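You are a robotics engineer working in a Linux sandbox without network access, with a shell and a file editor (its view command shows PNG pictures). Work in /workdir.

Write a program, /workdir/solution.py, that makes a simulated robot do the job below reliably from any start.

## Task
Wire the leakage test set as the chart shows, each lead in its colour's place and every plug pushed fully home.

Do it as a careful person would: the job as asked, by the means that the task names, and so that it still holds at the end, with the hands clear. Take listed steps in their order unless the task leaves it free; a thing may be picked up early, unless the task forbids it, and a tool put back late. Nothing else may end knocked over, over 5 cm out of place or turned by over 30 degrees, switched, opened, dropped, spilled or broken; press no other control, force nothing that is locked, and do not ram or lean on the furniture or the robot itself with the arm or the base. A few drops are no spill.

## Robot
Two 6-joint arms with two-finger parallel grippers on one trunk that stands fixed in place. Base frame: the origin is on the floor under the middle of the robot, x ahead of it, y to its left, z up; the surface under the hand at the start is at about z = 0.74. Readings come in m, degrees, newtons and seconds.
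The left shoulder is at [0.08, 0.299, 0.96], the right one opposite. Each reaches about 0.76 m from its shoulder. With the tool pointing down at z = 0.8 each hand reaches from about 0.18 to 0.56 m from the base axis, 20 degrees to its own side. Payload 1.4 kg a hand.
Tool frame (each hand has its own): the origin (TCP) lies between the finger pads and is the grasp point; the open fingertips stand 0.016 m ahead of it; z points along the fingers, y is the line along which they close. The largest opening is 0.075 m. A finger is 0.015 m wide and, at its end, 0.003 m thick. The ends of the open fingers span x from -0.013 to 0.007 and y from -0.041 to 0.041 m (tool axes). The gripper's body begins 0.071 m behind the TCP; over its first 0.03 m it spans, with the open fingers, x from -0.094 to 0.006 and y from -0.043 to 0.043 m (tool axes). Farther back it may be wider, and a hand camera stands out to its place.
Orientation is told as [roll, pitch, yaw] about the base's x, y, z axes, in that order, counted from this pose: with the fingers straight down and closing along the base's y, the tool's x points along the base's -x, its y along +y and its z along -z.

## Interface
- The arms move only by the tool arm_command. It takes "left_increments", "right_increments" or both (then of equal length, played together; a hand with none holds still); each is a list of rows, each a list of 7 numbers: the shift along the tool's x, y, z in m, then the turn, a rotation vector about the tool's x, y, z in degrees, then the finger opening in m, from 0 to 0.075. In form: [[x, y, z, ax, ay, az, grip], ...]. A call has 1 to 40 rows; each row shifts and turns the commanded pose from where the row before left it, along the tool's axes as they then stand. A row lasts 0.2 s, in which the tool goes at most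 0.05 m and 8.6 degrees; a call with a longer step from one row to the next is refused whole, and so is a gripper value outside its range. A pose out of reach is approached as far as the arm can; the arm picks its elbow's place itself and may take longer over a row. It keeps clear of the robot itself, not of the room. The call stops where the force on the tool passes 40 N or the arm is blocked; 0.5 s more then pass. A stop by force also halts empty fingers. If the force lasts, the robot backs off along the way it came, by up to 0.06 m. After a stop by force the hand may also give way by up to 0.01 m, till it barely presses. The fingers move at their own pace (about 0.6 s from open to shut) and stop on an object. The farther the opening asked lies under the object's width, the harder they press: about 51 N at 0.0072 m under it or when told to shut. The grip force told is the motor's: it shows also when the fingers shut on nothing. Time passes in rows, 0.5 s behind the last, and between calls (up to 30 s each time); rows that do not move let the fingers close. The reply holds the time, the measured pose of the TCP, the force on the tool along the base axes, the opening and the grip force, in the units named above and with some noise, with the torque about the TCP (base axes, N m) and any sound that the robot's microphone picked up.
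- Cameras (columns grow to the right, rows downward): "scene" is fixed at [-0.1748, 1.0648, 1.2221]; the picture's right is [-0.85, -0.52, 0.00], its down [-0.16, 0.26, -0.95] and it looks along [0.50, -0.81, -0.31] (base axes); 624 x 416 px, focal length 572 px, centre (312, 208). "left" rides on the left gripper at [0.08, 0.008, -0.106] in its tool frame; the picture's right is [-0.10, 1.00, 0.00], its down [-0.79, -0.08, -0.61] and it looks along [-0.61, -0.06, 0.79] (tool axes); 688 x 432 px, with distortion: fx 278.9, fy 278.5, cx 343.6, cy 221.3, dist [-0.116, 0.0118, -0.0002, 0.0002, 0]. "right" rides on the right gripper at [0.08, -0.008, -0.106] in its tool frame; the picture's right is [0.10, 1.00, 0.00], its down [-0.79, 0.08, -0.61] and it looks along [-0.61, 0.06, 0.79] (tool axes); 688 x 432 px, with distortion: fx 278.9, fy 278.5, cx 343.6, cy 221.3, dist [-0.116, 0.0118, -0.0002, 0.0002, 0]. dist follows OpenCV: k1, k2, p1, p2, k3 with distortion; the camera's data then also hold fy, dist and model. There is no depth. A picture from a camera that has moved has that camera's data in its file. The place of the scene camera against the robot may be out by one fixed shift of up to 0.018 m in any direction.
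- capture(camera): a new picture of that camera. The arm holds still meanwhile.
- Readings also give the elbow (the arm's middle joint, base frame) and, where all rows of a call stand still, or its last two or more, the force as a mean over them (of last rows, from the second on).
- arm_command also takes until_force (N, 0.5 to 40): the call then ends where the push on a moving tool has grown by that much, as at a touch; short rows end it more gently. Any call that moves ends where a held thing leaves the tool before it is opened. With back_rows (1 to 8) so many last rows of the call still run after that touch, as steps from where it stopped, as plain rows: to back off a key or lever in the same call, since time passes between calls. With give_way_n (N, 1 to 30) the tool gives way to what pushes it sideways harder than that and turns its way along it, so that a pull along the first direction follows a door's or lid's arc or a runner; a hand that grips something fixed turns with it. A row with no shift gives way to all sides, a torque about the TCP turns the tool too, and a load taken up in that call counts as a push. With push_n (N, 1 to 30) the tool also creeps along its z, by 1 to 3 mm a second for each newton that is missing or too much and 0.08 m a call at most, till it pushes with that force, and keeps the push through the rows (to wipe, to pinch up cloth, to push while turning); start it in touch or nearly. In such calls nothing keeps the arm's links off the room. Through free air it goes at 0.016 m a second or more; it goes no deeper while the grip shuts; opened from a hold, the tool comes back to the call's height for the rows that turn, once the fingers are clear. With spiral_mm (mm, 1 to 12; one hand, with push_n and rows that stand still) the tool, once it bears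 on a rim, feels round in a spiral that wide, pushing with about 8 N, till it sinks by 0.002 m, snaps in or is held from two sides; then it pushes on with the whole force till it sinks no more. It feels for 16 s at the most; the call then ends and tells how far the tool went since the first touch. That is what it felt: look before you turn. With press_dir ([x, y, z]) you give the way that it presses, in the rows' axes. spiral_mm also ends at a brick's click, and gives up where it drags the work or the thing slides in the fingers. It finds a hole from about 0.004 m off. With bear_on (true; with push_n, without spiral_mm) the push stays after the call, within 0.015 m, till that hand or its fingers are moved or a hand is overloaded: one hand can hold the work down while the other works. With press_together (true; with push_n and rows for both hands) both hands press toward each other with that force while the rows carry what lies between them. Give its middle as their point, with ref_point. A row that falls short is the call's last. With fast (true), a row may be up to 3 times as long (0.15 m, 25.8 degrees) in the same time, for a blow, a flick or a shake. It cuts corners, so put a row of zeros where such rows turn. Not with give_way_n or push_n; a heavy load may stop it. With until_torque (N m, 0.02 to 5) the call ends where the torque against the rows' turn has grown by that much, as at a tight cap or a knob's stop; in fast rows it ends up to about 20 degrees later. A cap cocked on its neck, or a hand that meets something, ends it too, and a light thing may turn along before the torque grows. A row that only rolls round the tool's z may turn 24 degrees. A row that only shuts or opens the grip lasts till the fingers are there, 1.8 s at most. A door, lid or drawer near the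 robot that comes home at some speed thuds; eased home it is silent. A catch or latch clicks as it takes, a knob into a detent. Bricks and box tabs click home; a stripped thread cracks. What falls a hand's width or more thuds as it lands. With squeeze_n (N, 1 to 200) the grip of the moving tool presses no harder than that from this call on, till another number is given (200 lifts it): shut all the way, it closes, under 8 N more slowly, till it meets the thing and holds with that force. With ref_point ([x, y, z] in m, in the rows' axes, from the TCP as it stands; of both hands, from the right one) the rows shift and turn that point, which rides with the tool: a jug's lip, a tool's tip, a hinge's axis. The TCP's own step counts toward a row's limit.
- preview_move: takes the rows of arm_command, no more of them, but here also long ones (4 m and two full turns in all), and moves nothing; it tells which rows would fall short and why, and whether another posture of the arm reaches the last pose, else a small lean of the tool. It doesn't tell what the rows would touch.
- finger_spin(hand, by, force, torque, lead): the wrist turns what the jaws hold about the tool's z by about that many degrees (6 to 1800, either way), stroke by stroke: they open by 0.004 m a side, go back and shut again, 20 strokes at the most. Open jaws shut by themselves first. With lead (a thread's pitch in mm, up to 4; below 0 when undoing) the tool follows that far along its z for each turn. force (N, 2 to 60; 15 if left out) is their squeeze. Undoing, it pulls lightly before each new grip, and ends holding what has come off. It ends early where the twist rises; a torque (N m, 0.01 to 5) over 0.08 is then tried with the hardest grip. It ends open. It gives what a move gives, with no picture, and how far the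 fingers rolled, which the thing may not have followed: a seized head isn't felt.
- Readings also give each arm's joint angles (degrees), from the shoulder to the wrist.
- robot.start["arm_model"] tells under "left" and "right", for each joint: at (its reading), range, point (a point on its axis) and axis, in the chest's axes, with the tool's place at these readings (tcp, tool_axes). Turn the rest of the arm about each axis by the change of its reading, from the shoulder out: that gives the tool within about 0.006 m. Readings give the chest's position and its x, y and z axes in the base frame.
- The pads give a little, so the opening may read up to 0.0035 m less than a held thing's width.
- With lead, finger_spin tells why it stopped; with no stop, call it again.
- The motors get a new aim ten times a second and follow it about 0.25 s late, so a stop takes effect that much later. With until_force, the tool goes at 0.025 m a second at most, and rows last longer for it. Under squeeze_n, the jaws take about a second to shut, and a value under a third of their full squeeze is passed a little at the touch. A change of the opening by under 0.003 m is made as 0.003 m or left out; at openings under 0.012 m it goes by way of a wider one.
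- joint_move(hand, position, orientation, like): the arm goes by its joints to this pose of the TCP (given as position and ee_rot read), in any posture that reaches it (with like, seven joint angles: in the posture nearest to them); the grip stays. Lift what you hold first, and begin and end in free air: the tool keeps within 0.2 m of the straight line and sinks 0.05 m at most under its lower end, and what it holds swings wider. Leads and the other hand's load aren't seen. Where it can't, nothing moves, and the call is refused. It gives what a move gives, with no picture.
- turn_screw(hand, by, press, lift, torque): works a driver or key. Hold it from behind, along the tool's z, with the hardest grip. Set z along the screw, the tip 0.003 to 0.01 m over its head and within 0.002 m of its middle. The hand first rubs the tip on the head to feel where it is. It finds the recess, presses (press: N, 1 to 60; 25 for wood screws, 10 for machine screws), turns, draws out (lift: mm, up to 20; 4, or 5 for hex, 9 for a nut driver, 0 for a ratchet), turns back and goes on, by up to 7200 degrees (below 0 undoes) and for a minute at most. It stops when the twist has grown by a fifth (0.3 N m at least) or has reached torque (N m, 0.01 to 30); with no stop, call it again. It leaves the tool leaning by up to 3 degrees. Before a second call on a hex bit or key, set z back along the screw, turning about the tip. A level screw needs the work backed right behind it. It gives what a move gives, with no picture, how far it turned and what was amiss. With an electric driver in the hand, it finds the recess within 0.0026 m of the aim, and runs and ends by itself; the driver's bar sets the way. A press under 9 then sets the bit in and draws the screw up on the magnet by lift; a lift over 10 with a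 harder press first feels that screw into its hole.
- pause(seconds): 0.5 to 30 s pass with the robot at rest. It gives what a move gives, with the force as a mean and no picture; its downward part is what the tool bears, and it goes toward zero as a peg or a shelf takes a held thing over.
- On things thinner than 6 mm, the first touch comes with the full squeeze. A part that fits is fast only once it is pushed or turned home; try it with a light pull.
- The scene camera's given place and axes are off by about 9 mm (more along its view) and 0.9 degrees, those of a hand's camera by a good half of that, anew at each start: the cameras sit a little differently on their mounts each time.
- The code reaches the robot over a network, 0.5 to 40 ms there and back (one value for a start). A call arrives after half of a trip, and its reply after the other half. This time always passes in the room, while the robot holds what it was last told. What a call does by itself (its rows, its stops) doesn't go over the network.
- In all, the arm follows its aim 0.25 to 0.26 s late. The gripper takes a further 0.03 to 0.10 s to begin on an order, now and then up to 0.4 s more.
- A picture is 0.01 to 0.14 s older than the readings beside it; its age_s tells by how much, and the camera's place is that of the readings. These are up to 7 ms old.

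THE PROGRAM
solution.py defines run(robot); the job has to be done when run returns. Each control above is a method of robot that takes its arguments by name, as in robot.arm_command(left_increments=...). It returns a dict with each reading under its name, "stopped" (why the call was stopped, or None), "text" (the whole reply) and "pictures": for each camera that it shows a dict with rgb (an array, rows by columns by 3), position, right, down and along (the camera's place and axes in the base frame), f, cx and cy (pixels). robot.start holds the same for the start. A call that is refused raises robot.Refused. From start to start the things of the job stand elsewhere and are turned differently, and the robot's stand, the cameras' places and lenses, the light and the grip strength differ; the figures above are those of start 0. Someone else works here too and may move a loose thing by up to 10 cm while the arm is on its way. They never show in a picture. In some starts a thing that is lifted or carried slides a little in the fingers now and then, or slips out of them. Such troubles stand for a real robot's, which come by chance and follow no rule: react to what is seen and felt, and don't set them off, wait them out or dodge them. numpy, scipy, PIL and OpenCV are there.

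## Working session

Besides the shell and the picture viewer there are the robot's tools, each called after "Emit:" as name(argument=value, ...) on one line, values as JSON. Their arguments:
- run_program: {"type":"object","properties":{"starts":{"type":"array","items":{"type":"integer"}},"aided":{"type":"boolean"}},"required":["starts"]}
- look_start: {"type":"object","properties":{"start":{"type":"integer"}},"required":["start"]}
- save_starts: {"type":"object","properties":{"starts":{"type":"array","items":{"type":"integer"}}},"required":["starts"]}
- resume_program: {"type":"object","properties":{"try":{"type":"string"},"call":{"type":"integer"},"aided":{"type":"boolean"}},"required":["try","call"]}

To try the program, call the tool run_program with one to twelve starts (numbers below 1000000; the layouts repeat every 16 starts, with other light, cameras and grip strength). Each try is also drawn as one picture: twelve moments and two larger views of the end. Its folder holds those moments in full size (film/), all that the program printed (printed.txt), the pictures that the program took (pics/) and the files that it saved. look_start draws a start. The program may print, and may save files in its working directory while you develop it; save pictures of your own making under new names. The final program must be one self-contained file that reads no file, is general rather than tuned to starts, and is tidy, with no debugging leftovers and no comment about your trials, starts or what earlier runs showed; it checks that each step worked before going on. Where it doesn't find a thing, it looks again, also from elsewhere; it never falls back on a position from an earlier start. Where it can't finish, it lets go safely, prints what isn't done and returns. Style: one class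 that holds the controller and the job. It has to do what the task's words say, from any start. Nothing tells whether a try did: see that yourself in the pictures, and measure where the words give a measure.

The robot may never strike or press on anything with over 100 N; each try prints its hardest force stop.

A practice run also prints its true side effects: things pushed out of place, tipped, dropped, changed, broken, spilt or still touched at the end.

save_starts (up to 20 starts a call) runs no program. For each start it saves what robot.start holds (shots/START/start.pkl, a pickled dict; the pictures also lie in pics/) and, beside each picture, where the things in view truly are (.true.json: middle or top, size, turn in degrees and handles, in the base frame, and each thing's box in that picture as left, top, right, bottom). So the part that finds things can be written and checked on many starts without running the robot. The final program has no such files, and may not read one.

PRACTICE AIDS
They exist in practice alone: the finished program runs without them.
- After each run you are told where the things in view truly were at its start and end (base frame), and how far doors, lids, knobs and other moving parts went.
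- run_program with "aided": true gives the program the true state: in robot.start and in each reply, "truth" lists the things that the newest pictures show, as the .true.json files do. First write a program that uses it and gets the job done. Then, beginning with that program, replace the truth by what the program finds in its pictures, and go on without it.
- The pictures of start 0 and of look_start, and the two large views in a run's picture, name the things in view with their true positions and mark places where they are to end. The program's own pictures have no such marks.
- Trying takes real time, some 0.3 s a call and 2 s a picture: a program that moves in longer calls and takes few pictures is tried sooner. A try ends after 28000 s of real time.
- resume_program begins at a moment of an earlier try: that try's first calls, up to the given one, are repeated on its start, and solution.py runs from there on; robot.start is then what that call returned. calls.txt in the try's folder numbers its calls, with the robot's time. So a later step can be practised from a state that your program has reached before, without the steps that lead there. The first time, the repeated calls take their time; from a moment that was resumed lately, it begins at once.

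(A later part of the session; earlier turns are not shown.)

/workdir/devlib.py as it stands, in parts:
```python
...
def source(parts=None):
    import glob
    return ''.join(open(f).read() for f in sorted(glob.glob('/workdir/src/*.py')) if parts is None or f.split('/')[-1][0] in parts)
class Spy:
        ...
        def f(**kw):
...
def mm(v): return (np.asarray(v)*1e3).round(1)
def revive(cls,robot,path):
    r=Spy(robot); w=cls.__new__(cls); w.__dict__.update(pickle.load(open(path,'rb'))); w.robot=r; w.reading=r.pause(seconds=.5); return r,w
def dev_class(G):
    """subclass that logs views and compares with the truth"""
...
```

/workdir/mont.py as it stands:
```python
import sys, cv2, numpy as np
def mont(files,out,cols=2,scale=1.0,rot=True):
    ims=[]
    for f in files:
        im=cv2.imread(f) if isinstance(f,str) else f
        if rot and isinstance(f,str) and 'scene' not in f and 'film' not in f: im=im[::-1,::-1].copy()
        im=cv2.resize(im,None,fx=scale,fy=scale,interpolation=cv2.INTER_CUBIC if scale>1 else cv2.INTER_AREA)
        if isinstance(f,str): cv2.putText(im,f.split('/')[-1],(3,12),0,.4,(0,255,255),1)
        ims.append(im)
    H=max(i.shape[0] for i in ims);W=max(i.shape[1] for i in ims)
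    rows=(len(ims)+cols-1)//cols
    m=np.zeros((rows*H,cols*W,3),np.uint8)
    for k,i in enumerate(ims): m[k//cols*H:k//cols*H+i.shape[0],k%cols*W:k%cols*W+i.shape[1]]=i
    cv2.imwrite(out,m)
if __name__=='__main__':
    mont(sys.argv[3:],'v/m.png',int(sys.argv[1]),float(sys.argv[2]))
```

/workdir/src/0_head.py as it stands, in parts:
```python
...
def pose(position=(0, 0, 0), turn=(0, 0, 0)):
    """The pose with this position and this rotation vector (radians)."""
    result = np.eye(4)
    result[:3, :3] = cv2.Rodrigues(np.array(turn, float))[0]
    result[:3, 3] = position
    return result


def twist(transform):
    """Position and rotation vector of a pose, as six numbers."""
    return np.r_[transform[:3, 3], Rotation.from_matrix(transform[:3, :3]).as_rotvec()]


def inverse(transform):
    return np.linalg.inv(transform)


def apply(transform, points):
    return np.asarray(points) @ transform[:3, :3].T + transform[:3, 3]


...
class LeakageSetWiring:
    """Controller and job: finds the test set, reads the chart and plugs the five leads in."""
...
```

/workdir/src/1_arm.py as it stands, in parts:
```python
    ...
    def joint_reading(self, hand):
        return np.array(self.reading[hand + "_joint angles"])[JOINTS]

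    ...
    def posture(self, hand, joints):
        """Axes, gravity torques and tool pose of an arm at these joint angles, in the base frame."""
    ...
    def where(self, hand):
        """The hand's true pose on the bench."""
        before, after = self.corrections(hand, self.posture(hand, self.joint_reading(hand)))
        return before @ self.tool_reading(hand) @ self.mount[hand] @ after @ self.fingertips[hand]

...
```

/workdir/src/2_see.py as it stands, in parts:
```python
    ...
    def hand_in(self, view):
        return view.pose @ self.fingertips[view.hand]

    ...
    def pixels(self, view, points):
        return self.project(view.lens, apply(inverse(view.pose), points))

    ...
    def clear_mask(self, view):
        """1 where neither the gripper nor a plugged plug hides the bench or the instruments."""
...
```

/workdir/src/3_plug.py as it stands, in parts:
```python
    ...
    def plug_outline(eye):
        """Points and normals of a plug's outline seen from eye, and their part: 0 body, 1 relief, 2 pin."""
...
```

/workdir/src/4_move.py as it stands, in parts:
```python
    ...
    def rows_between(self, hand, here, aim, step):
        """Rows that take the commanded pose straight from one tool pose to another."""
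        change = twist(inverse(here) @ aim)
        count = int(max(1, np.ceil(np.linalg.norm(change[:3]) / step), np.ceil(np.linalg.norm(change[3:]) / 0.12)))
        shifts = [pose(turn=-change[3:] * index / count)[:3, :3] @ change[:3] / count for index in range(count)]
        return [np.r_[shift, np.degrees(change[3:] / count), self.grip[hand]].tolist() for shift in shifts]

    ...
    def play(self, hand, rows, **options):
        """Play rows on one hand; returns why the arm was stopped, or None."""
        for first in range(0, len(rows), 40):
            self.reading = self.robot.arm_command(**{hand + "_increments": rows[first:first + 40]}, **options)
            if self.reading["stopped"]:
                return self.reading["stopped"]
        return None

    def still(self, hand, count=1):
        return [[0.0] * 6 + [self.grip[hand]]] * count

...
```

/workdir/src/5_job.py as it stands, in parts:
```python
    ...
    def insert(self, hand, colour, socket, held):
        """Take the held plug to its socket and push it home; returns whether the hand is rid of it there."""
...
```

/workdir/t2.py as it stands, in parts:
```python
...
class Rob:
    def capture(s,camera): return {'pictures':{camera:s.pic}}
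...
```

```bash
cd /workdir; grep -v "^$" runs/009_start1/printed.txt | sed 's/np.float64//g' | awk '/^ near/{n++; last=$0; next} {if(n){print n"x"last; n=0}; print}' | cut -c1-130 | head -150
```

```text
['black', 'red', 'red', 'yellow', 'black', 'blue', 'green', 'green', 'yellow', 'blue'] 38
 found green n43 p18 [-57.   21.6   6.7] h3 p-0.3 q0.997 gap75.0 err [ 0.5  0.1 -0.3] -1 tilt 90
 found green n43 p18 [-54.2 -24.    6.8] h3 p-0.1 q0.983 gap75.0 err [ 0.3  0.5 -0.3] -1 tilt 90
 found green n43 p18 [ -10.5 -480.6    6.8] h125 p0.1 q0.384 gap75.0 err [  30.6 -449.6   -0.2] 121 tilt 90
green 6 {'left': (62.36371369702498), 'right': (27.984736488524728)} {'left': (47.71193622681372), 'right': (21.164071031284646)}
 hover green n45 p19 [-53.8 -24.    6.7] h3 p-0.1 q0.930 gap28.5 err [ 0.7  0.5 -0.3] -1 tilt 90
 shut green n53 p20 [-52.6 -22.4   6.7] h3 p-0.2 q0.741 gap13.2 err [ 1.9 -0.  -0.3] -1 tilt 90
3x near green n69 p23 [-36.4 -69.4  40.1] h0 p-0.1 q0.879 gap13.2 err [ 4.1 -0.4 -1.9] -1 tilt 88
   lean 0 3.3 [-3.59, 1.96, 0.29] [ 0.  0. -1.] False
   lean 2.5 5.7 [0.35, -0.92, -0.67] [ 0.  0. -1.] False
   lean 5 6.6 [-6.69, 1.69, -3.22] [ 0.  0. -1.] False
   lean 7.5 10.2 [-7.1, 0.19, -2.95] [ 0.   0.6 -2.3] False
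   lean 9.5 16.8 [-9.3, 0.83, -3.93] [ 0.   0.5 -3.8] False
   lean 11.5 17.9 [-11.04, -1.37, 1.49] [ 0.  -0.1 -5.6] False
   lean 13.5 18.8 [-14.9, -0.22, 0.5] [ 0.  -0.4 -4.4] False
   lean 15.5 19.2 [-17.51, 0.34, 0.54] [ 0.  -0.4 -4.4] False
   lean 17.5 20.2 [-18.67, -0.18, -0.03] [ 0.  -0.3 -3.8] False
   lean 19.5 21.0 [-25.32, 2.7, 1.0] [ 0.  -0.4 -3.8] False
   lean 21.5 21.8 [-25.66, 0.11, -1.43] [ 0.   0.6 -3.5] False
   lean 1.0 15.8 [0.59, -2.34, 0.17] [ 0.   0.6 -3.5] False
 pressed green n81 p23 [-17.3 -69.2  39.6] h-0 p-0.8 q0.022 gap12.9 err [ 5.2  0.8 -1.5] -0 tilt 87
 found green n88 p25 [-57.1  21.4   6.7] h3 p-0.4 q0.993 gap75.0 err [ 0.4 -0.1 -0.3] -1 tilt 90
green 7 {'left': (66.45679936425151), 'right': -90.0} {'left': (39.183566729611), 'right': (42.01331624811758)}
 hover green n90 p26 [-56.4  22.    6.6] h3 p-0.5 q0.912 gap28.2 err [ 1.1  0.5 -0.5] -1 tilt 90
 shut green n102 p27 [-54.3  20.    6.2] h2 p-0.0 q0.897 gap12.9 err [ 2.2  0.3 -0.8] -1 tilt 90
7x near green n156 p34 [ -37.2 -126.2   39.4] h-0 p0.9 q0.807 gap12.9 err [ 6.3 -0.2 -2.5] -1 tilt 87
   lean 0 3.0 [-3.14, 2.36, 0.37] [ 0.  0. -1.] False
   lean 2.5 6.2 [-5.59, 3.24, -0.29] [ 0.  0. -1.] False
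   lean 5 7.3 [-6.75, 1.47, -0.67] [ 0.  0. -1.] False
   lean 7.5 8.4 [-8.38, -1.59, 1.79] [ 0.   0.9 -1.5] False
   lean 9.5 9.0 [-14.21, 3.52, -1.19] [ 0.  -0.7 -0.3] False
   lean 11.5 9.8 [-9.76, -2.66, 0.94] [ 0.   0.4 -0.9] False
   lean 13.5 10.4 [-11.48, -0.36, -1.05] [ 0.  -0.8 -0.3] False
   lean 15.5 10.9 [-18.53, 3.42, -2.5] [ 0.  -1.2 -0.6] False
   lean 17.5 11.5 [-18.3, 0.2, 0.68] [ 0.  -0.3 -2. ] False
   lean 19.5 12.5 [-22.98, 1.43, -1.09] [ 0.  -0.1 -1.7] False
   lean 21.5 13.2 [-17.9, -4.72, 1.75] [ 0.   0.2 -2.4] False
   lean 1.0 9.5 [-2.33, 1.1, -0.37] [ 0.   0.2 -2.4] False
 pressed green n177 p34 [ -22.9 -125.9   39.1] h-0 p-0.7 q0.013 gap12.9 err [ 6.6  0.1 -3. ] -0 tilt 85
 found red n184 p36 [-149.8  -65.5    6.7] h23 p-0.1 q0.843 gap75.0 err [-0.  -0.2 -0.3] -1 tilt 90
 found red n184 p36 [-133.6 -102.9    6.8] h30 p-0.1 q0.736 gap75.0 err [-2.3  7.4 -0.3] 12 tilt 90
red 2 {'left': (54.614604531438346), 'right': (63.66317651347583)} {'left': (60.10313412273658), 'right': -90.0}
 hover red n186 p37 [-148.2  -64.6    6.9] h25 p0.6 q0.724 gap28.2 err [1.5 0.9 0. ] 1 tilt 90
 shut red n198 p38 [-149.5  -62.7    7.4] h24 p1.9 q0.655 gap13.2 err [1.3 0.7 0.7] -0 tilt 90
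2x near red n210 p40 [-36.5 106.3  39.9] h-1 p0.9 q0.655 gap12.9 err [ 2.  -0.7  0.1] -2 tilt 90
   lean 0 2.7 [-2.77, 0.37, 0.52] [ 0.  0. -1.] False
   lean 2.5 4.2 [-3.81, -0.05, -0.75] [ 0.  0. -1.] False
   lean 5 5.2 [-4.23, -0.23, -3.8] [ 0.  0. -1.] False
   lean 7.5 8.8 [-6.45, -0.6, -3.07] [ 0.  -0.1 -2.2] False
   lean 9.5 14.7 [-5.28, -0.11, -3.97] [ 0.  -0.4 -3.6] False
   lean 11.5 16.8 [-9.27, -0.31, 1.01] [ 0.  -0.3 -5.2] False
   lean 13.5 18.4 [-11.92, -0.08, 0.76] [ 0.  -0.4 -4.4] False
   [extra] 218 {'heard': 'snap'}
   lean 15.5 23.6 [-15.65, 0.35, -2.32] [ 0.  -0.4 -3.5] True
   lean 17.5 24.1 [-22.41, 1.35, 1.96] [ 0.  -0.6 -4.4] True
   lean 1.0 19.5 [-0.73, -0.62, 3.39] [ 0.  -0.6 -4.4] True
 pressed red n220 p40 [-13.1 106.9  39. ] h-1 p0.4 q0.024 gap12.9 err [ 3.4  1.8 -0.9] -1 tilt 89
 found red n227 p42 [-124.4  -96.4    6.7] h-55 p-0.1 q0.984 gap75.0 err [ 0.4 -0.4 -0.3] 1 tilt 90
 found red n227 p42 [-157.5  115.5    6.8] h24 p0.0 q0.695 gap75.0 err [-141.7   14.   -33.2] 24 tilt 90
 found red n227 p42 [-220.6   32.6    6.8] h127 p-0.1 q0.486 gap75.0 err [-105.7  142.4   -0.2] -177 tilt 90
 found red n227 p42 [-78.6 128.6   6.8] h20 p0.0 q0.446 gap75.0 err [-62.6  26.5 -33.2] 20 tilt 90
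red 1 {'left': (67.20678896035467), 'right': (8.71161741175311)} {'left': (60.912212286194816), 'right': -90.0}
 hover red n229 p43 [-124.2  -97.6    6.9] h-56 p0.3 q0.983 gap27.9 err [ 0.6 -1.6 -0.1] 0 tilt 90
 shut red n243 p44 [-126.5  -99.5    6.3] h-56 p0.4 q0.672 gap12.9 err [-1.8 -2.6 -0.6] -0 tilt 90
2x near red n255 p46 [-36.4 166.1  39.5] h-0 p1.6 q0.793 gap12.9 err [ 2.1  0.1 -0.2] -0 tilt 88
   lean 0 2.6 [-2.64, -0.21, 0.62] [ 0.  0. -1.] False
   lean 2.5 5.8 [-3.81, -0.26, -1.47] [ 0.  0. -1.] False
   lean 5 8.1 [-3.16, -0.32, -1.4] [ 0.  0. -1.] False
   lean 7.5 14.4 [-8.75, 0.16, -2.77] [ 0.  -0.4 -0.9] False
   lean 9.5 15.1 [-10.69, -0.16, 3.44] [ 0.  -0.2 -2.4] False
   lean 11.5 16.1 [-14.9, 0.17, 2.4] [ 0.  -0.5 -0.8] False
   lean 13.5 16.9 [-14.39, 0.22, 3.01] [ 0.  -0.1  0.6] False
   lean 15.5 17.9 [-16.87, -0.16, -3.13] [0.  0.4 2. ] False
   lean 17.5 18.3 [-23.05, -0.27, 0.84] [0.  0.6 0.9] False
   [stop] 265 stopped in row 4 (left hand): the arm was blocked; the commanded pose is now the measured one
   lean 19.5 12.8 [-22.47, 0.31, 1.83] [0.  0.1 1.1] False
   lean 1.0 13.1 [1.3, -0.57, -0.9] [0.  0.1 1.1] False
 pressed red n266 p46 [-19.8 166.5  40. ] h-0 p1.8 q0.013 gap12.9 err [ 2.7  1.4 -0.7] -0 tilt 88
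 found black n273 p48 [-81.2 120.7   6.8] h8 p-0.0 q0.406 gap74.7 err [ 1.2  0.9 -0.2] 0 tilt 90
 found black n273 p48 [ -18.  -397.5    6.8] h132 p0.0 q0.364 gap74.7 err [  43.3 -467.2   -0.2] 124 tilt 90
 found black n273 p48 [ -24.  -358.5    6.8] h108 p0.0 q0.326 gap74.7 err [  40.4 -426.4   -0.2] 100 tilt 90
black 0 {'left': (58.758512085720994), 'right': -90.0} {'left': (60.565602335489174), 'right': -90.0}
 hover black n275 p49 [-80.9 120.8   6.7] h7 p-0.1 q0.526 gap27.6 err [ 1.5  0.8 -0.3] -1 tilt 90
 shut black n288 p50 [-79.1 124.    7.1] h8 p-2.6 q0.310 gap13.2 err [ 3.4  1.2 -0.3] 0 tilt 90
   [stop] 289 stopped in row 13 (left hand): the force on the tool passed its limit at 40 N (the readings are from after the stop)
1x near black n290 p51 [-64.2 146.9  68.2] h-6 p0.9 q0.345 gap13.2 err [ 3.2  7.  -0.7] 1 tilt 90
   [stop] 294 stopped in row 2 (left hand): the arm was blocked; the commanded pose is now the measured one
4x near black n318 p55 [-35.5 205.1  39.7] h0 p0.2 q0.561 gap12.9 err [ 7.   0.1 -3.3] -1 tilt 93
   lean 0 2.0 [-3.36, -2.66, 0.03] [ 0.  0. -1.] False
   lean 2.5 7.6 [-1.55, -2.33, -1.07] [ 0.  0. -1.] False
   lean 5 8.3 [-5.29, -1.81, -0.63] [ 0.  0. -1.] False
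   lean 7.5 9.4 [-10.89, -1.81, 0.13] [ 0.  -0.6 -1.2] False
   lean 9.5 9.9 [-11.09, -0.99, -0.35] [ 0.  -1.1 -1.5] False
   lean 11.5 10.5 [-11.22, -0.63, 0.94] [ 0.  -2.  -1.8] False
   lean 13.5 11.3 [-15.72, -0.84, -0.42] [ 0.  -2.4 -1.8] False
   lean 15.5 12.0 [-16.4, 0.22, 0.64] [ 0.  -3.2 -2.3] False
   lean 17.5 12.7 [-22.04, -0.17, -0.34] [ 0.  -3.4 -1.4] False
   lean 19.5 13.5 [-22.09, 0.03, -0.67] [ 0.  -3.5 -1.9] False
   [stop] 329 stopped in row 4 (left hand): the arm was blocked; the commanded pose is now the measured one
   lean 21.5 -1.3 [-23.44, 1.17, 0.01] [ 0.  -3.8 -2.5] False
   lean 0 7.3 [1.3, -1.24, -1.35] [ 0.  -3.8 -2.5] False
 pressed black n330 p55 [-25.5 204.4  41.6] h-0 p2.2 q-0.001 gap12.9 err [ 7.   2.4 -3.1] -1 tilt 95
2x near black n341 p57 [-36.7 206.   39.8] h0 p0.3 q0.561 gap12.9 err [ 7.8  0.  -4.1] -2 tilt 93
   lean 0 1.6 [-2.91, -2.3, -0.17] [ 0.  0. -1.] False
   lean 2.5 7.9 [-0.8, -1.76, -1.02] [ 0.  0. -1.] False
   lean 5 8.7 [-6.76, -2.16, -1.42] [ 0.  0. -1.] False
   lean 7.5 9.7 [-12.15, -1.72, 0.86] [ 0.  -0.7 -1. ] False
   lean 9.5 10.4 [-12.62, -1.17, 1.44] [ 0.  -1.7 -1.3] False
   lean 11.5 11.0 [-16.93, -1.37, 1.56] [ 0.  -2.  -1.2] False
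   lean 13.5 11.5 [-14.23, -0.63, 1.29] [ 0.  -2.7 -0.8] False
   lean 15.5 12.5 [-18.36, -0.11, -0.29] [ 0.  -2.9 -0.6] False
   lean 17.5 13.2 [-16.31, 0.57, 0.39] [ 0.  -2.8 -1.2] False
   lean 19.5 14.1 [-21.69, -0.04, -2.42] [ 0.  -2.8  0.2] False
   [stop] 352 stopped in row 4 (left hand): the arm was blocked; the commanded pose is now the measured one
   lean 21.5 -1.7 [-23.63, 0.26, -4.08] [ 0.  -3.1 -0.7] False
   lean 0 7.9 [0.66, -1.89, -1.21] [ 0.  -3.1 -0.7] False
 pressed black n353 p57 [-24.4 204.7  41.5] h-0 p2.7 q-0.002 gap12.9 err [ 8.1  2.7 -3.1] -1 tilt 96
2x near black n361 p59 [-35.8 206.   42.2] h-0 p0.3 q0.491 gap12.9 err [ 8.7 -0.  -4.8] -1 tilt 93
   lean 0 2.5 [-3.7, -2.1, 0.45] [ 0.  0. -1.] False
   lean 2.5 9.3 [-1.58, -2.31, -0.56] [ 0.  0. -1.] False
   lean 5 10.1 [-3.68, -2.47, -1.29] [ 0.  0. -1.] False
   lean 7.5 10.9 [-11.51, -1.3, 0.93] [ 0.  -1.6 -1.4] False
   lean 9.5 11.8 [-11.12, -0.97, 0.25] [ 0.  -2.  -1.2] False
   lean 11.5 12.6 [-16.0, -0.95, -1.2] [ 0.  -2.5 -1.4] False
   lean 13.5 12.9 [-12.96, -0.31, 0.5] [ 0.  -3.  -2.2] False
   lean 15.5 13.7 [-15.31, 0.28, 1.24] [ 0.  -3.3 -2.2] False
   lean 17.5 14.5 [-22.46, -0.66, -0.5] [ 0.  -3.2 -2.3] False
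   lean 19.5 15.0 [-19.61, 0.39, 0.56] [ 0.  -3.4 -2.7] False
   [stop] 372 stopped in row 4 (left hand): the arm was blocked; the commanded pose is now the measured one
   lean 21.5 2.0 [-24.55, 1.3, -0.32] [ 0.  -3.9 -1.9] False
   lean 0 7.9 [1.86, -1.03, -1.26] [ 0.  -3.9 -1.9] False
 pressed black n373 p59 [-24.6 204.3  43.4] h-0 p2.1 q0.002 gap12.9 err [ 8.9  3.2 -4.2] -1 tilt 95
3x near black n381 p62 [-36.2 205.5  37.8] h-0 p0.6 q0.579 gap12.9 err [ 9.3 -0.6 -5.1] -1 tilt 92
   lean 0 1.1 [-3.27, -2.08, 0.29] [ 0.  0. -1.] False
   lean 2.5 9.6 [-3.77, -2.08, -0.33] [ 0.  0. -1.] False
   lean 5 10.3 [-6.78, -2.3, -0.85] [ 0.  0. -1.] False
   lean 7.5 11.3 [-12.13, -0.92, 2.53] [ 0.  -1.2 -1.4] False
   lean 9.5 12.1 [-13.17, -1.11, 1.85] [ 0.  -1.7 -0.3] False
   lean 11.5 12.8 [-11.0, -0.62, 1.44] [ 0.  -2.   0.6] False
   lean 13.5 13.8 [-12.34, 0.51, 0.92] [ 0.  -2.7  1.3] False
   lean 15.5 14.4 [-21.86, -0.33, -0.78] [ 0.  -2.9  1.5] False
   lean 17.5 15.5 [-21.34, 0.49, -1.41] [ 0.  -3.1  0.8] False
   [stop] 391 stopped in row 4 (left hand): the arm was blocked; the commanded pose is now the measured one
   lean 19.5 0.7 [-23.3, 0.42, -0.58] [ 0.  -3.3  0.4] False
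   lean 0 8.4 [1.93, -1.1, -1.07] [ 0.  -3.3  0.4] False
 pressed black n392 p62 [-24.1 204.5  39.2] h-0 p3.0 q0.001 gap12.9 err [ 9.4  2.5 -4.4] -1 tilt 95
2x near black n400 p64 [-36.9 207.5  40. ] h0 p0.3 q0.596 gap12.9 err [ 9.6 -0.5 -6. ] -1 tilt 91
   lean 0 0.9 [-3.97, -3.53, -0.38] [ 0.  0. -1.] False
   lean 2.5 9.7 [-0.49, -3.25, -0.92] [ 0.  0. -1.] False
   lean 5 10.4 [-3.62, -2.92, -1.05] [ 0.  0. -1.] False
```

View /workdir/runs/009_start1/film.png

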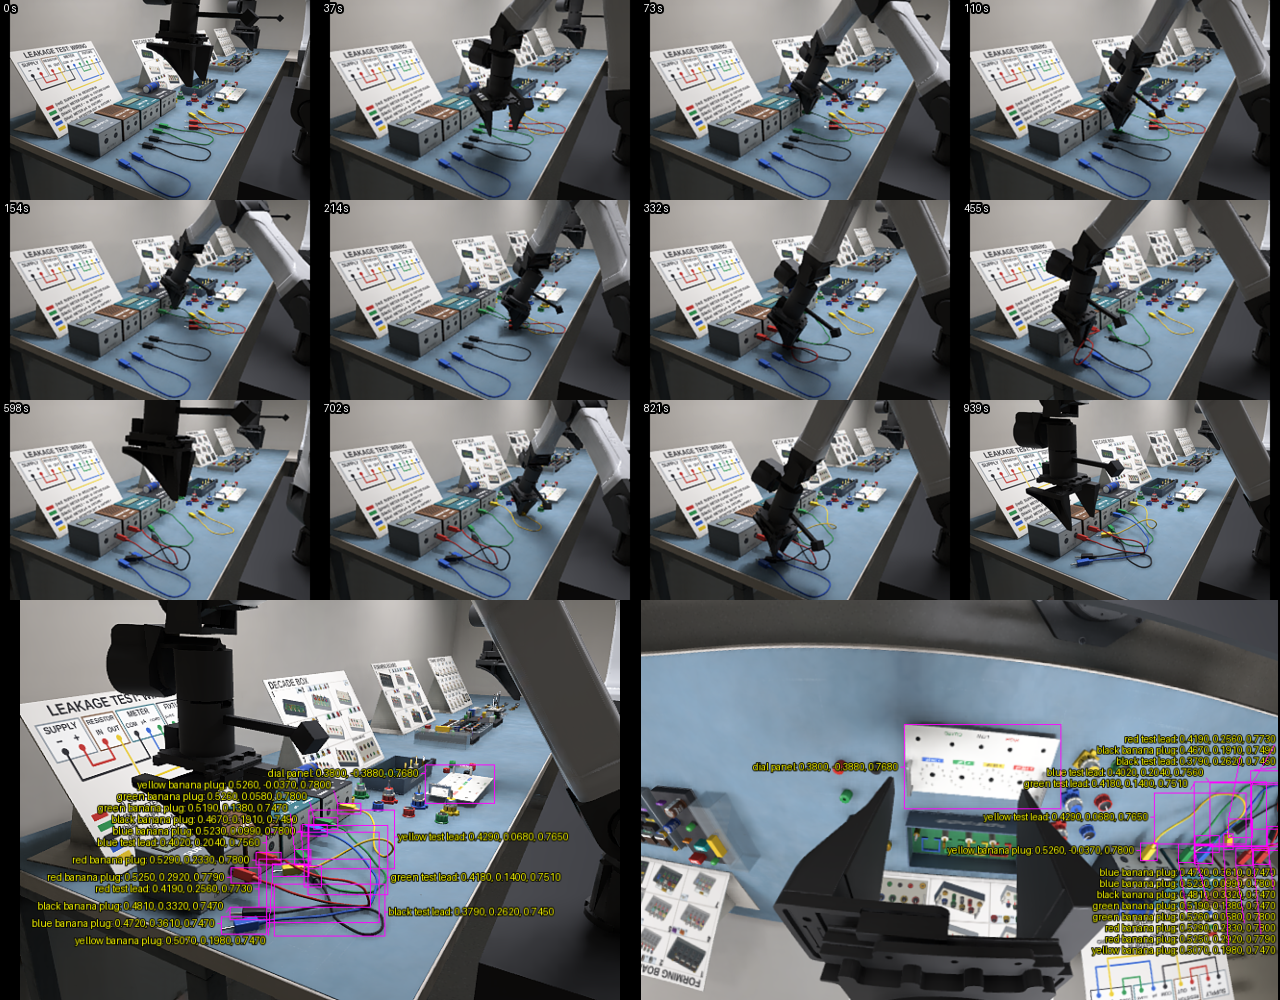

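```bash
cd /workdir; cat > pv.py <<'E'
"""python3 pv.py RUN COLS SCALE k...  -> montage of the k-th snaps"""
import sys,glob,cv2,numpy as np
from mont import mont
def files(run): return [f for f in sorted(glob.glob(f'/workdir/runs/{run}*/pics/*.png'),key=lambda f:int(f.split('/')[-1].split('_')[0])) if not f.split('/')[-1].startswith('000') and 'scene' not in f]
if __name__=='__main__':
    F=files(sys.argv[1]); ims=[]
    for k in sys.argv[4:]:
        im=cv2.imread(F[int(k)])[::-1,::-1]
        im=np.ascontiguousarray((255*(im/255.)**.8).astype(np.uint8)); cv2.putText(im,'p'+k,(3,22),0,.7,(0,255,255),2); ims.append(im)
    mont(ims,'v/m.png',int(sys.argv[2]),float(sys.argv[3]))
E
python3 pv.py 009 2 1 17 41 47 49 50 51
```

```text
(no output)
```

View /workdir/v/m.png

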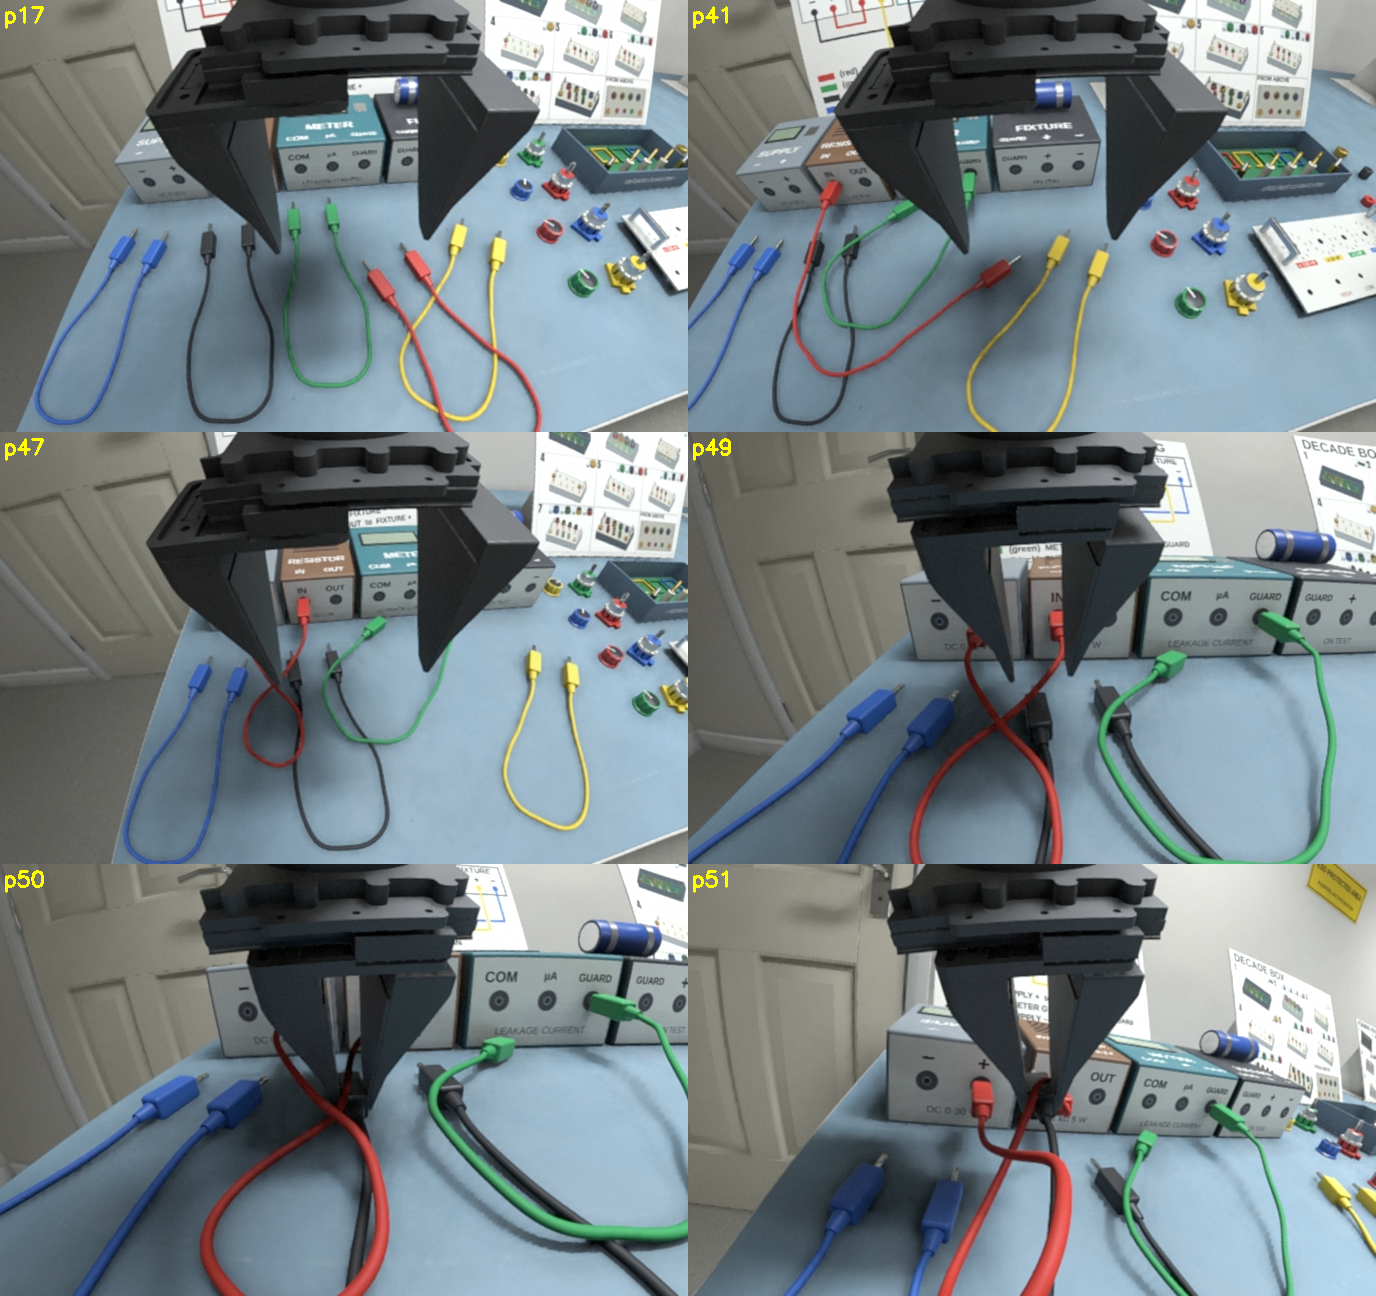

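```bash
cd /workdir; cat > solution.py <<'E'
import sys; sys.path.insert(0,'/workdir')
from devlib import *
exec(source())
def run(robot):
    r,w=revive(dev_class(globals()),robot,'/workdir/runs/009_start1/state.pkl'); h='left'; col='green'; w.grip[h]=0.
    def tr(c): return max([(t['centre'],t['yaw']+90,t['tilt']) for t in r.truth if t['name']==c+' banana plug'],key=lambda t:t[0][2])
    p0=w.posture(h,w.joint_reading(h)); h0=w.where(h); cmd=p0.tool.copy()
    pt=p0.tool[:3,3]+[0.04,0,-0.008]; J=np.c_[np.cross(p0.axes,pt-p0.points),p0.axes].T; lat=np.array([0,0,-2.]); s=.011
    for F,pitch,yaw in [(0,0,0),(5,0,0),(8,0,0),(10,0,0),(10,0,0),(10,0,0),(10,-2,0),(10,-2,0),(10,0,0),(10,0,0),(10,0,3),(10,0,3),(10,0,-3),(10,0,-3),(10,0,0),(10,1.5,0),(10,1.5,0),(10,3,0),(10,3,0),(10,4.5,0),(10,4.5,0),(12,3,0),(14,3,0),(14,3,0)]:
        s=max(w.where(h)[0,3]-h0[0,3],.011)
        q=p0.joints+np.degrees(np.linalg.solve(J,[s,0,0,0,np.radians(pitch),np.radians(yaw)])+J[:3].T@([F,0,0]+lat*min(1,F/6))/STIFFNESS)
        new=w.posture(h,q).tool
        if w.play(h,w.rows_between(h,cmd,new,.012)+w.still(h,3)): break
        cmd=new; f=np.array(w.reading[h+'_mean force']); lat[1:]+=.4*f[1:]; r.capture(camera='left')
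        T=np.array(w.reading[h+'_wrist_torque']); arm=np.array([.040-s+.004,0,-.008])
        print(F,pitch,yaw,lat[1:].round(1),mm(w.where(h)[:3,3]),np.degrees(twist(w.where(h)@inverse(h0))[3:]).round(1),f.round(1),T,(T-np.cross(arm,f*[0,1,1])).round(2),tr(col))
E
```

```text
(no output)
```

Emit:
resume_program(try="009_start1", call=69, aided=true)

```text
start 1: the program ran to its end; ended at 114 s after 49 calls; force stops 0; side effects: lk green lead b is still touched; picture: runs/010_start1/film.png
truly, at the start (base frame, m): blue test lead middle [0.349, 0.356, 0.743]; blue banana plug middle [0.469, 0.356, 0.747], turned -102.0 degrees; blue banana plug middle [0.46, 0.311, 0.747], turned -102.0 degrees; black test lead middle [0.353, 0.21, 0.743]; black banana plug middle [0.466, 0.249, 0.747], turned -82.0 degrees; black banana plug middle [0.473, 0.204, 0.747], turned -82.0 degrees; green test lead middle [0.375, 0.12, 0.743]; green banana plug middle [0.491, 0.15, 0.747], turned -86.0 degrees; green banana plug middle [0.494, 0.104, 0.747], turned -86.0 degrees; red test lead middle [0.297, 0.001, 0.745]; red banana plug middle [0.398, 0.066, 0.747], turned -66.0 degrees; red banana plug middle [0.416, 0.022, 0.747], turned -72.0 degrees; yellow test lead middle [0.332, 0.001, 0.743]; yellow banana plug middle [0.444, -0.042, 0.747], turned -122.0 degrees; yellow banana plug middle [0.42, -0.081, 0.747], turned -121.0 degrees; dial panel middle [0.38, -0.388, 0.768], turned -90.0 degrees
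truly, at the end (base frame, m): blue test lead middle [0.349, 0.356, 0.743]; blue banana plug middle [0.469, 0.356, 0.747], turned -102.0 degrees; blue banana plug middle [0.46, 0.311, 0.747], turned -102.0 degrees; black test lead middle [0.353, 0.21, 0.743]; black banana plug middle [0.466, 0.249, 0.747], turned -82.0 degrees; black banana plug middle [0.473, 0.204, 0.747], turned -82.0 degrees; green test lead middle [0.393, 0.093, 0.754]; green banana plug middle [0.491, 0.15, 0.747], turned -86.0 degrees; green banana plug middle [0.527, 0.058, 0.781], turned -90.0 degrees; red test lead middle [0.297, 0.001, 0.745]; red banana plug middle [0.398, 0.066, 0.747], turned -66.0 degrees; red banana plug middle [0.416, 0.022, 0.747], turned -72.0 degrees; yellow test lead middle [0.332, 0.001, 0.743]; yellow banana plug middle [0.444, -0.042, 0.747], turned -122.0 degrees; yellow banana plug middle [0.42, -0.081, 0.747], turned -121.0 degrees; blue pointer knob middle [0.504, -0.16, 0.749], turned -120.0 degrees
3.2] [-29.4 -68.7  36.5] [-0.4 -2.   0.2] [-8.  -0.8  0.8] [-0.06  0.   -0.03] [-0.05  0.02 -0.01] ([0.527, 0.058, 0.78], 1.0, 89)
10 0 0 [ 0.2 -3.1] [-29.2 -68.3  37.5] [-0.1 -0.4  0. ] [-13.8   1.9   0.3] [-0.07 -0.07 -0.05] [-0.09 -0.06 -0.09] ([0.527, 0.058, 0.781], 1.0, 88)
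10 0 0 [-0.4 -2.6] [-29.  -67.8  37.7] [-0.  -0.2  0.1] [-10.   -1.7   1.2] [ 0.02 -0.12 -0.05] [ 0.03 -0.09 -0.01] ([0.527, 0.058, 0.781], 1.0, 87)
10 0 3 [-0.2 -2.7] [-29.2 -69.2  37.8] [0.  0.  1.4] [-9.2  0.5 -0.2] [-0.06 -0.2  -0.25] [-0.06 -0.21 -0.26] ([0.527, 0.057, 0.781], 2.0, 87)
10 0 3 [-1.  -2.3] [-29.3 -69.3  37.7] [ 0.3 -0.3  1.5] [-5.4 -2.   1. ] [-0.03 -0.17 -0.22] [-0.01 -0.15 -0.18] ([0.527, 0.057, 0.781], 2.0, 88)
10 0 -3 [-2.2 -2.1] [-29.1 -67.1  37.8] [-0.4 -0.5 -2. ] [-6.3 -2.8  0.4] [ 0.04 -0.03  0.11] [ 0.06 -0.02  0.17] ([0.527, 0.059, 0.781], -2.0, 88)
10 0 -3 [-1.3 -2.6] [-29.3 -67.4  38.1] [-0.5 -0.3 -2.1] [-12.6   2.2  -1.2] [-0.01 -0.1   0.16] [-0.03 -0.12  0.11] ([0.527, 0.059, 0.781], -2.0, 87)
10 0 0 [-0.  -3.4] [-29.5 -68.5  38.1] [-0.3 -0.1 -0.6] [-12.3   3.2  -2. ] [-0.04 -0.03 -0.04] [-0.07 -0.07 -0.11] ([0.527, 0.058, 0.781], 0.0, 87)
10 1.5 0 [-0.7 -3.3] [-29.2 -67.6  38.6] [ 0.1  0.9 -0.3] [-9.4 -1.6  0.3] [ 0.   -0.44 -0.11] [ 0.01 -0.43 -0.08] ([0.527, 0.058, 0.781], 0.0, 86)
10 1.5 0 [-1.1 -3.6] [-29.3 -67.9  38.7] [ 0.1  1.1 -0.2] [-9.4 -1.  -0.6] [ 0.03 -0.33 -0.08] [ 0.04 -0.34 -0.06] ([0.527, 0.058, 0.781], 0.0, 86)
10 3 0 [-0.4 -4.5] [-29.3 -67.9  38.8] [-0.2  1.9 -0.1] [-13.7   1.6  -2.4] [ 0.   -0.5  -0.07] [-0.01 -0.55 -0.1 ] ([0.527, 0.058, 0.781], 0.0, 86)
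10 3 0 [-1.7 -4.3] [-29.5 -67.6  38.7] [-0.1  2.3 -0.1] [-6.6 -3.2  0.5] [ 0.02 -0.44 -0.13] [ 0.05 -0.43 -0.06] ([0.527, 0.058, 0.781], 0.0, 86)
10 4.5 0 [-1.7 -4.7] [-29.9 -68.2  38.7] [-0.3  3.4 -0.2] [-9.3  0.1 -0.9] [ 0.03 -0.42 -0.11] [ 0.03 -0.44 -0.11] ([0.527, 0.058, 0.781], 0.0, 86)
10 4.5 0 [-0.9 -5.8] [-29.9 -68.2  38.9] [-0.1  3.9 -0.2] [-12.8   2.   -2.7] [ 0.   -0.47 -0.08] [-0.02 -0.53 -0.12] ([0.527, 0.058, 0.781], 0.0, 86)
12 3 0 [-1.9 -5.5] [-29.4 -68.2  38. ] [-0.5  2.6 -0.2] [-5.7 -2.5  0.6] [-0.03  0.   -0.05] [-0.01  0.01  0.01] ([0.527, 0.058, 0.781], 0.0, 88)
14 3 0 [-1.6 -6.3] [-28.9 -68.8  38.4] [-0.6  2.5 -0. ] [-12.    0.8  -1.9] [-0.03  0.07  0.01] [-0.04  0.03 -0.01] ([0.527, 0.058, 0.781], 0.0, 88)
14 3 0 [-1.3 -6.7] [-28.9 -68.5  38.4] [-0.6  2.5  0.1] [-12.9   0.8  -1. ] [ 0.    0.02 -0.03] [-0.01 -0.   -0.05] ([0.527, 0.058, 0.781], 0.0, 88)
```

```bash
cd /workdir; head -9 runs/010_start1/printed.txt; python3 - <<'E'
import pickle
V=pickle.load(open('/workdir/runs/009_start1/views.pkl','rb'))
for k in (40,41,43,46,47,50,51,52,55,70):
    print(k,V[k]['n'],[(t['centre'],t['yaw']+90,t['tilt']) for t in V[k]['truth'] if t['name']=='red banana plug'])
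print([t for t in V[41]['truth'] if 'red' in t['name']])
E
sed -i 's/for F,pitch,yaw in .*/for F,pitch,yaw in [(0,-2,0),(5,-2,0),(8,-2,0),(10,-2,0),(12,-2,0),(14,-2,0),(16,-2,0),(18,-2,0),(20,-2,0),(20,-4,0),(20,-4,-1),(20,-2,-1),(22,-2,-1),(24,-2,-1),(26,-2,-1)]:/' solution.py
```

```text
0 0 0 [ 0.4 -2. ] [-42.5 -69.1  37.9] [0.  0.2 0.1] [-2.3  0.9 -0. ] [0.05 0.02 0.  ] [ 0.04  0.02 -0.03] ([0.517, 0.058, 0.782], 1.0, 87)
5 0 0 [ 1.2 -2.6] [-37.9 -69.2  37.5] [ 0.1 -0.5  0.5] [-7.   2.  -1.5] [-0.04  0.05 -0.03] [-0.06  0.   -0.1 ] ([0.52, 0.057, 0.781], 1.0, 88)
8 0 0 [ 1.1 -3.9] [-33.7 -68.1  37.4] [ 0.  -1.1  0.4] [-7.9 -0.2 -3.4] [ 0.03  0.23 -0.09] [ 0.03  0.13 -0.08] ([0.524, 0.058, 0.781], 1.0, 88)
10 0 0 [ 0.2 -3.7] [-30.8 -67.9  37.3] [ 0.  -0.7  0.5] [-8.9 -2.2  0.7] [ 0.   -0.05 -0.04] [ 0.02 -0.03  0.02] ([0.526, 0.058, 0.781], 1.0, 88)
10 0 0 [ 0.9 -3.3] [-30.8 -68.5  37.7] [0.1 0.  0.3] [-12.8   1.7   1. ] [-0.07 -0.06 -0.04] [-0.08 -0.04 -0.08] ([0.526, 0.058, 0.781], 1.0, 87)
10 0 0 [ 0.3 -3.1] [-30.6 -67.7  37.8] [-0.  -0.1  0.2] [-10.2  -1.5   0.4] [-0.04 -0.04 -0.08] [-0.03 -0.03 -0.05] ([0.526, 0.058, 0.781], 1.0, 87)
10 -2 0 [-0.2 -3.5] [-29.8 -68.6  36.9] [-0.2 -1.7  0.2] [-6.6 -1.2 -1. ] [-0.05  0.2  -0.05] [-0.04  0.18 -0.02] ([0.527, 0.058, 0.78], 1.0, 89)
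10 -2 0 [-0.5 -3.2] [-29.4 -68.7  36.5] [-0.4 -2.   0.2] [-8.  -0.8  0.8] [-0.06  0.   -0.03] [-0.05  0.02 -0.01] ([0.527, 0.058, 0.78], 1.0, 89)
10 0 0 [ 0.2 -3.1] [-29.2 -68.3  37.5] [-0.1 -0.4  0. ] [-13.8   1.9   0.3] [-0.07 -0.07 -0.05] [-0.09 -0.06 -0.09] ([0.527, 0.058, 0.781], 1.0, 88)
40 210 [([0.51, 0.235, 0.78], 1.0, 90), ([0.42, 0.025, 0.747], -51.0, 90)]
41 225 [([0.532, 0.233, 0.78], 0.0, 90), ([0.42, 0.025, 0.747], -56.0, 90)]
43 229 [([0.532, 0.233, 0.78], 0.0, 90), ([0.42, 0.025, 0.747], -56.0, 90)]
46 255 [([0.532, 0.233, 0.78], 0.0, 90), ([0.51, 0.294, 0.78], 0.0, 88)]
47 271 [([0.532, 0.233, 0.78], 0.0, 90), ([0.526, 0.293, 0.78], 0.0, 91)]
50 288 [([0.532, 0.233, 0.78], -1.0, 91), ([0.526, 0.293, 0.78], 0.0, 91)]
51 290 [([0.531, 0.234, 0.782], -4.0, 85), ([0.526, 0.293, 0.78], 0.0, 90)]
52 295 [([0.531, 0.234, 0.78], -4.0, 89), ([0.526, 0.294, 0.779], -1.0, 92)]
55 318 [([0.531, 0.234, 0.78], -2.0, 90), ([0.526, 0.293, 0.779], -1.0, 93)]
70 458 [([0.529, 0.233, 0.78], -2.0, 91), ([0.525, 0.294, 0.779], 0.0, 94)]
[{'name': 'red test lead', 'centre': [0.385, 0.178, 0.753], 'corners': [[0.326, 0.165, 0.746], [0.402, 0.051, 0.747], [0.5, 0.233, 0.78], [0.375, 0.236, 0.751]], 'top_z': 0.78}, {'name': 'red banana plug', 'centre': [0.532, 0.233, 0.78], 'size': [0.014, 0.014, 0.049], 'yaw': -90.0, 'tilt': 90, 'foot_top_z': [0.773, 0.787]}, {'name': 'red banana plug', 'centre': [0.42, 0.025, 0.747], 'size': [0.014, 0.014, 0.049], 'yaw': -146.0, 'tilt': 90, 'foot_top_z': [0.74, 0.754]}]
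```

Emit:
resume_program(try="009_start1", call=69, aided=true)

```text
start 1: the program ran to its end; ended at 101 s after 30 calls; force stops 0; side effects: lk green lead b is still touched; picture: runs/011_start1/film.png
truly, at the start (base frame, m): blue test lead middle [0.349, 0.356, 0.743]; blue banana plug middle [0.469, 0.356, 0.747], turned -102.0 degrees; blue banana plug middle [0.46, 0.311, 0.747], turned -102.0 degrees; black test lead middle [0.353, 0.21, 0.743]; black banana plug middle [0.466, 0.249, 0.747], turned -82.0 degrees; black banana plug middle [0.473, 0.204, 0.747], turned -82.0 degrees; green test lead middle [0.375, 0.12, 0.743]; green banana plug middle [0.491, 0.15, 0.747], turned -86.0 degrees; green banana plug middle [0.494, 0.104, 0.747], turned -86.0 degrees; red test lead middle [0.297, 0.001, 0.745]; red banana plug middle [0.398, 0.066, 0.747], turned -66.0 degrees; red banana plug middle [0.416, 0.022, 0.747], turned -72.0 degrees; yellow test lead middle [0.332, 0.001, 0.743]; yellow banana plug middle [0.444, -0.042, 0.747], turned -122.0 degrees; yellow banana plug middle [0.42, -0.081, 0.747], turned -121.0 degrees; dial panel middle [0.38, -0.388, 0.768], turned -90.0 degrees
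truly, at the end (base frame, m): blue test lead middle [0.349, 0.356, 0.743]; blue banana plug middle [0.469, 0.356, 0.747], turned -102.0 degrees; blue banana plug middle [0.46, 0.311, 0.747], turned -102.0 degrees; black test lead middle [0.353, 0.21, 0.743]; black banana plug middle [0.466, 0.249, 0.747], turned -82.0 degrees; black banana plug middle [0.473, 0.204, 0.747], turned -82.0 degrees; green test lead middle [0.396, 0.091, 0.753]; green banana plug middle [0.491, 0.15, 0.747], turned -86.0 degrees; green banana plug middle [0.532, 0.058, 0.781], turned -90.0 degrees; red test lead middle [0.297, 0.001, 0.745]; red banana plug middle [0.398, 0.066, 0.747], turned -66.0 degrees; red banana plug middle [0.416, 0.022, 0.747], turned -72.0 degrees; yellow test lead middle [0.332, 0.001, 0.743]; yellow banana plug middle [0.444, -0.042, 0.747], turned -122.0 degrees; yellow banana plug middle [0.42, -0.081, 0.747], turned -121.0 degrees; blue pointer knob middle [0.504, -0.16, 0.749], turned -120.0 degrees
0 -2 0 [ 0.8 -1.9] [-42.7 -69.7  37.1] [-0.1 -1.7 -0. ] [-3.4  1.9  0.2] [-0.06 -0.02  0.07] [-0.08 -0.01  0.01] ([0.516, 0.057, 0.782], 1.0, 89)
5 -2 0 [ 0.8 -2.5] [-38.6 -69.1  35.8] [-0.1 -2.6  0.3] [-4.4  0.  -1.6] [-0.04  0.14 -0.04] [-0.04  0.09 -0.04] ([0.519, 0.058, 0.78], 1.0, 90)
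8 -2 0 [ 0.7 -3.7] [-35.8 -68.7  36.6] [-0.1 -2.6  0.4] [-8.1 -0.1 -3. ] [-0.01  0.15 -0.03] [-0.01  0.06 -0.03] ([0.521, 0.058, 0.78], 1.0, 90)
10 -2 0 [ 0.1 -4.8] [-30.4 -68.6  35.7] [-0.2 -3.3  0.6] [-7.  -1.5 -2.8] [ 0.01  0.14 -0.04] [0.02 0.06 0.  ] ([0.526, 0.058, 0.78], 1.0, 91)
12 -2 0 [ 0.8 -4.7] [-28.5 -68.2  36.1] [-0.  -2.4  0.4] [-15.2   1.6   0.3] [ 0.   -0.01  0.  ] [-0.01 -0.   -0.04] ([0.528, 0.058, 0.78], 1.0, 90)
14 -2 0 [ 0.4 -5.2] [-27.3 -67.5  36.8] [ 0.  -2.4  0.5] [-15.   -1.   -1.1] [-0.01  0.07 -0.07] [-0.    0.05 -0.05] ([0.528, 0.058, 0.78], 1.0, 89)
   [extra] 14 {'heard': 'snap'}
16 -2 0 [-0.2 -5.8] [-22.4 -68.2  36.7] [-0.3 -3.   0.6] [-12.4  -1.6  -1.6] [-0.05  0.32 -0.1 ] [-0.04  0.29 -0.07] ([0.532, 0.058, 0.78], 1.0, 90)
18 -2 0 [-0.1 -5. ] [-21.4 -67.4  37. ] [-0.1 -2.4  0.2] [-20.2   0.4   1.9] [-0.08 -0.17 -0.04] [-0.08 -0.14 -0.05] ([0.532, 0.058, 0.78], 0.0, 89)
20 -2 0 [-0.1 -5.3] [-20.9 -67.4  37.7] [-0.  -2.3  0.2] [-22.1  -0.1  -0.8] [-0.03 -0.07 -0.07] [-0.03 -0.08 -0.07] ([0.532, 0.058, 0.78], 0.0, 89)
20 -4 0 [-1.4 -4.2] [-21.1 -67.8  36.6] [-0.2 -3.9  0.3] [-14.   -3.1   2.8] [-0.1   0.22 -0.05] [-0.08  0.26 -0.01] ([0.533, 0.058, 0.78], 0.0, 91)
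20 -4 -1 [-2.5 -4.1] [-21.  -67.9  37. ] [-0.3 -4.2 -0.4] [-14.1  -2.7   0.2] [0.02 0.28 0.05] [0.04 0.28 0.09] ([0.532, 0.058, 0.78], 0.0, 91)
20 -2 -1 [-1.4 -4.8] [-20.9 -68.   38. ] [-0.4 -2.3 -0.4] [-22.5   2.8  -1.6] [0.   0.01 0.04] [-0.02 -0.01  0.  ] ([0.532, 0.058, 0.78], 0.0, 89)
22 -2 -1 [-1.7 -4.6] [-20.2 -67.3  38. ] [-0.3 -2.3 -0.3] [-22.7  -0.8   0.5] [ 0.   -0.09  0.02] [ 0.01 -0.08  0.03] ([0.532, 0.058, 0.78], 0.0, 89)
24 -2 -1 [-1.  -5.5] [-19.2 -67.1  38.5] [-0.3 -2.3 -0.3] [-28.3   1.8  -2.2] [-0.06 -0.04  0.07] [-0.07 -0.07  0.05] ([0.532, 0.058, 0.78], 0.0, 89)
   [stop] 30 stopped in row 4 (left hand): the arm was blocked; the commanded pose is now the measured one
```

```bash
cd /workdir; cat > off.py <<'E'
"""offline access to a run's views"""
import pickle,glob,sys,time,numpy as np,cv2
from devlib import *
from mont import mont
from pv import files
exec(source())
class Run:
    def __init__(s,run):
        s.dir=glob.glob(f'/workdir/runs/{run}*')[0]; s.V=pickle.load(open(s.dir+'/views.pkl','rb')); s.F=files(run)[-len(s.V):]
        s.w=w=LeakageSetWiring.__new__(LeakageSetWiring); w.__dict__.update(pickle.load(open(s.dir+'/end.pkl','rb')))
        s.o=np.array([min((.49,.54),key=lambda x:abs(x-w.errors[0])),min((-.022,.028,.078,.128),key=lambda y:abs(y-w.errors[1])),.74])
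    def view(s,k):
        d=s.V[k]; rgb=cv2.imread(s.F[k])[...,::-1]; s.w.plugged=d['plugged']
        v=SimpleNamespace(hand=d['hand'],lens=dict(d['lens'],rgb=rgb),pose=d['pose'].copy(),gap=d['gap'],maps={},rgb=cv2.GaussianBlur(rgb.astype(np.float32),(0,0),.6))
        s.w.clear_mask(v); return v
    def truth(s,k,colour):
        return [pose(np.array(t['centre'])-s.o,(0,0,np.radians(t['yaw']+90)))@pose(turn=(0,np.radians(90-t['tilt']),0))@pose((-.0085,0,0)) for t in (s.V[k]['truth'] or []) if t['name']==colour+' banana plug']
    def crop(s,v,plugs,at,size=(110,100),z=4,text='',img=None):
        im=np.asarray(v.lens['rgb'])[...,::-1] if img is None else img
        im=cv2.resize((255*(im/255.)**.7).astype(np.uint8),None,fx=z,fy=z,interpolation=cv2.INTER_CUBIC)
        for p,c in zip(plugs,((255,0,255),(0,255,255),(255,255,0))):
            for u in s.w.pixels(v,apply(p,s.w.plug_outline(apply(inverse(p),v.pose[:3,3]))[0])): cv2.circle(im,tuple(np.round((u+.5)*z-.5).astype(int)),1,c,-1)
        u=s.w.pixels(v,at)*z; cr=cv2.getRectSubPix(im,(size[0]*z,size[1]*z),tuple(map(float,u)))[::-1,::-1].copy()
        cv2.putText(cr,text,(2,14),0,.5,(0,255,255),1); return cr
E
cat > t3.py <<'E'
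from off import *
R=Run('009'); C=[]
for k,c in((20,'green'),(23,'green'),(40,'red'),(50,'black'),(55,'black'),(120,'blue'),(122,'blue'),(46,'red')):
    v=R.view(k); T=min(R.truth(k,c),key=lambda p:np.linalg.norm(p[:3,3]-R.w.hand_in(v)[:3,3]))
    C.append(R.crop(v,[T],T[:3,3],(68,84),5,f'{k}'))
mont(C,'v/m.png',4)
E
python3 t3.py
```

```text
(no output)
```

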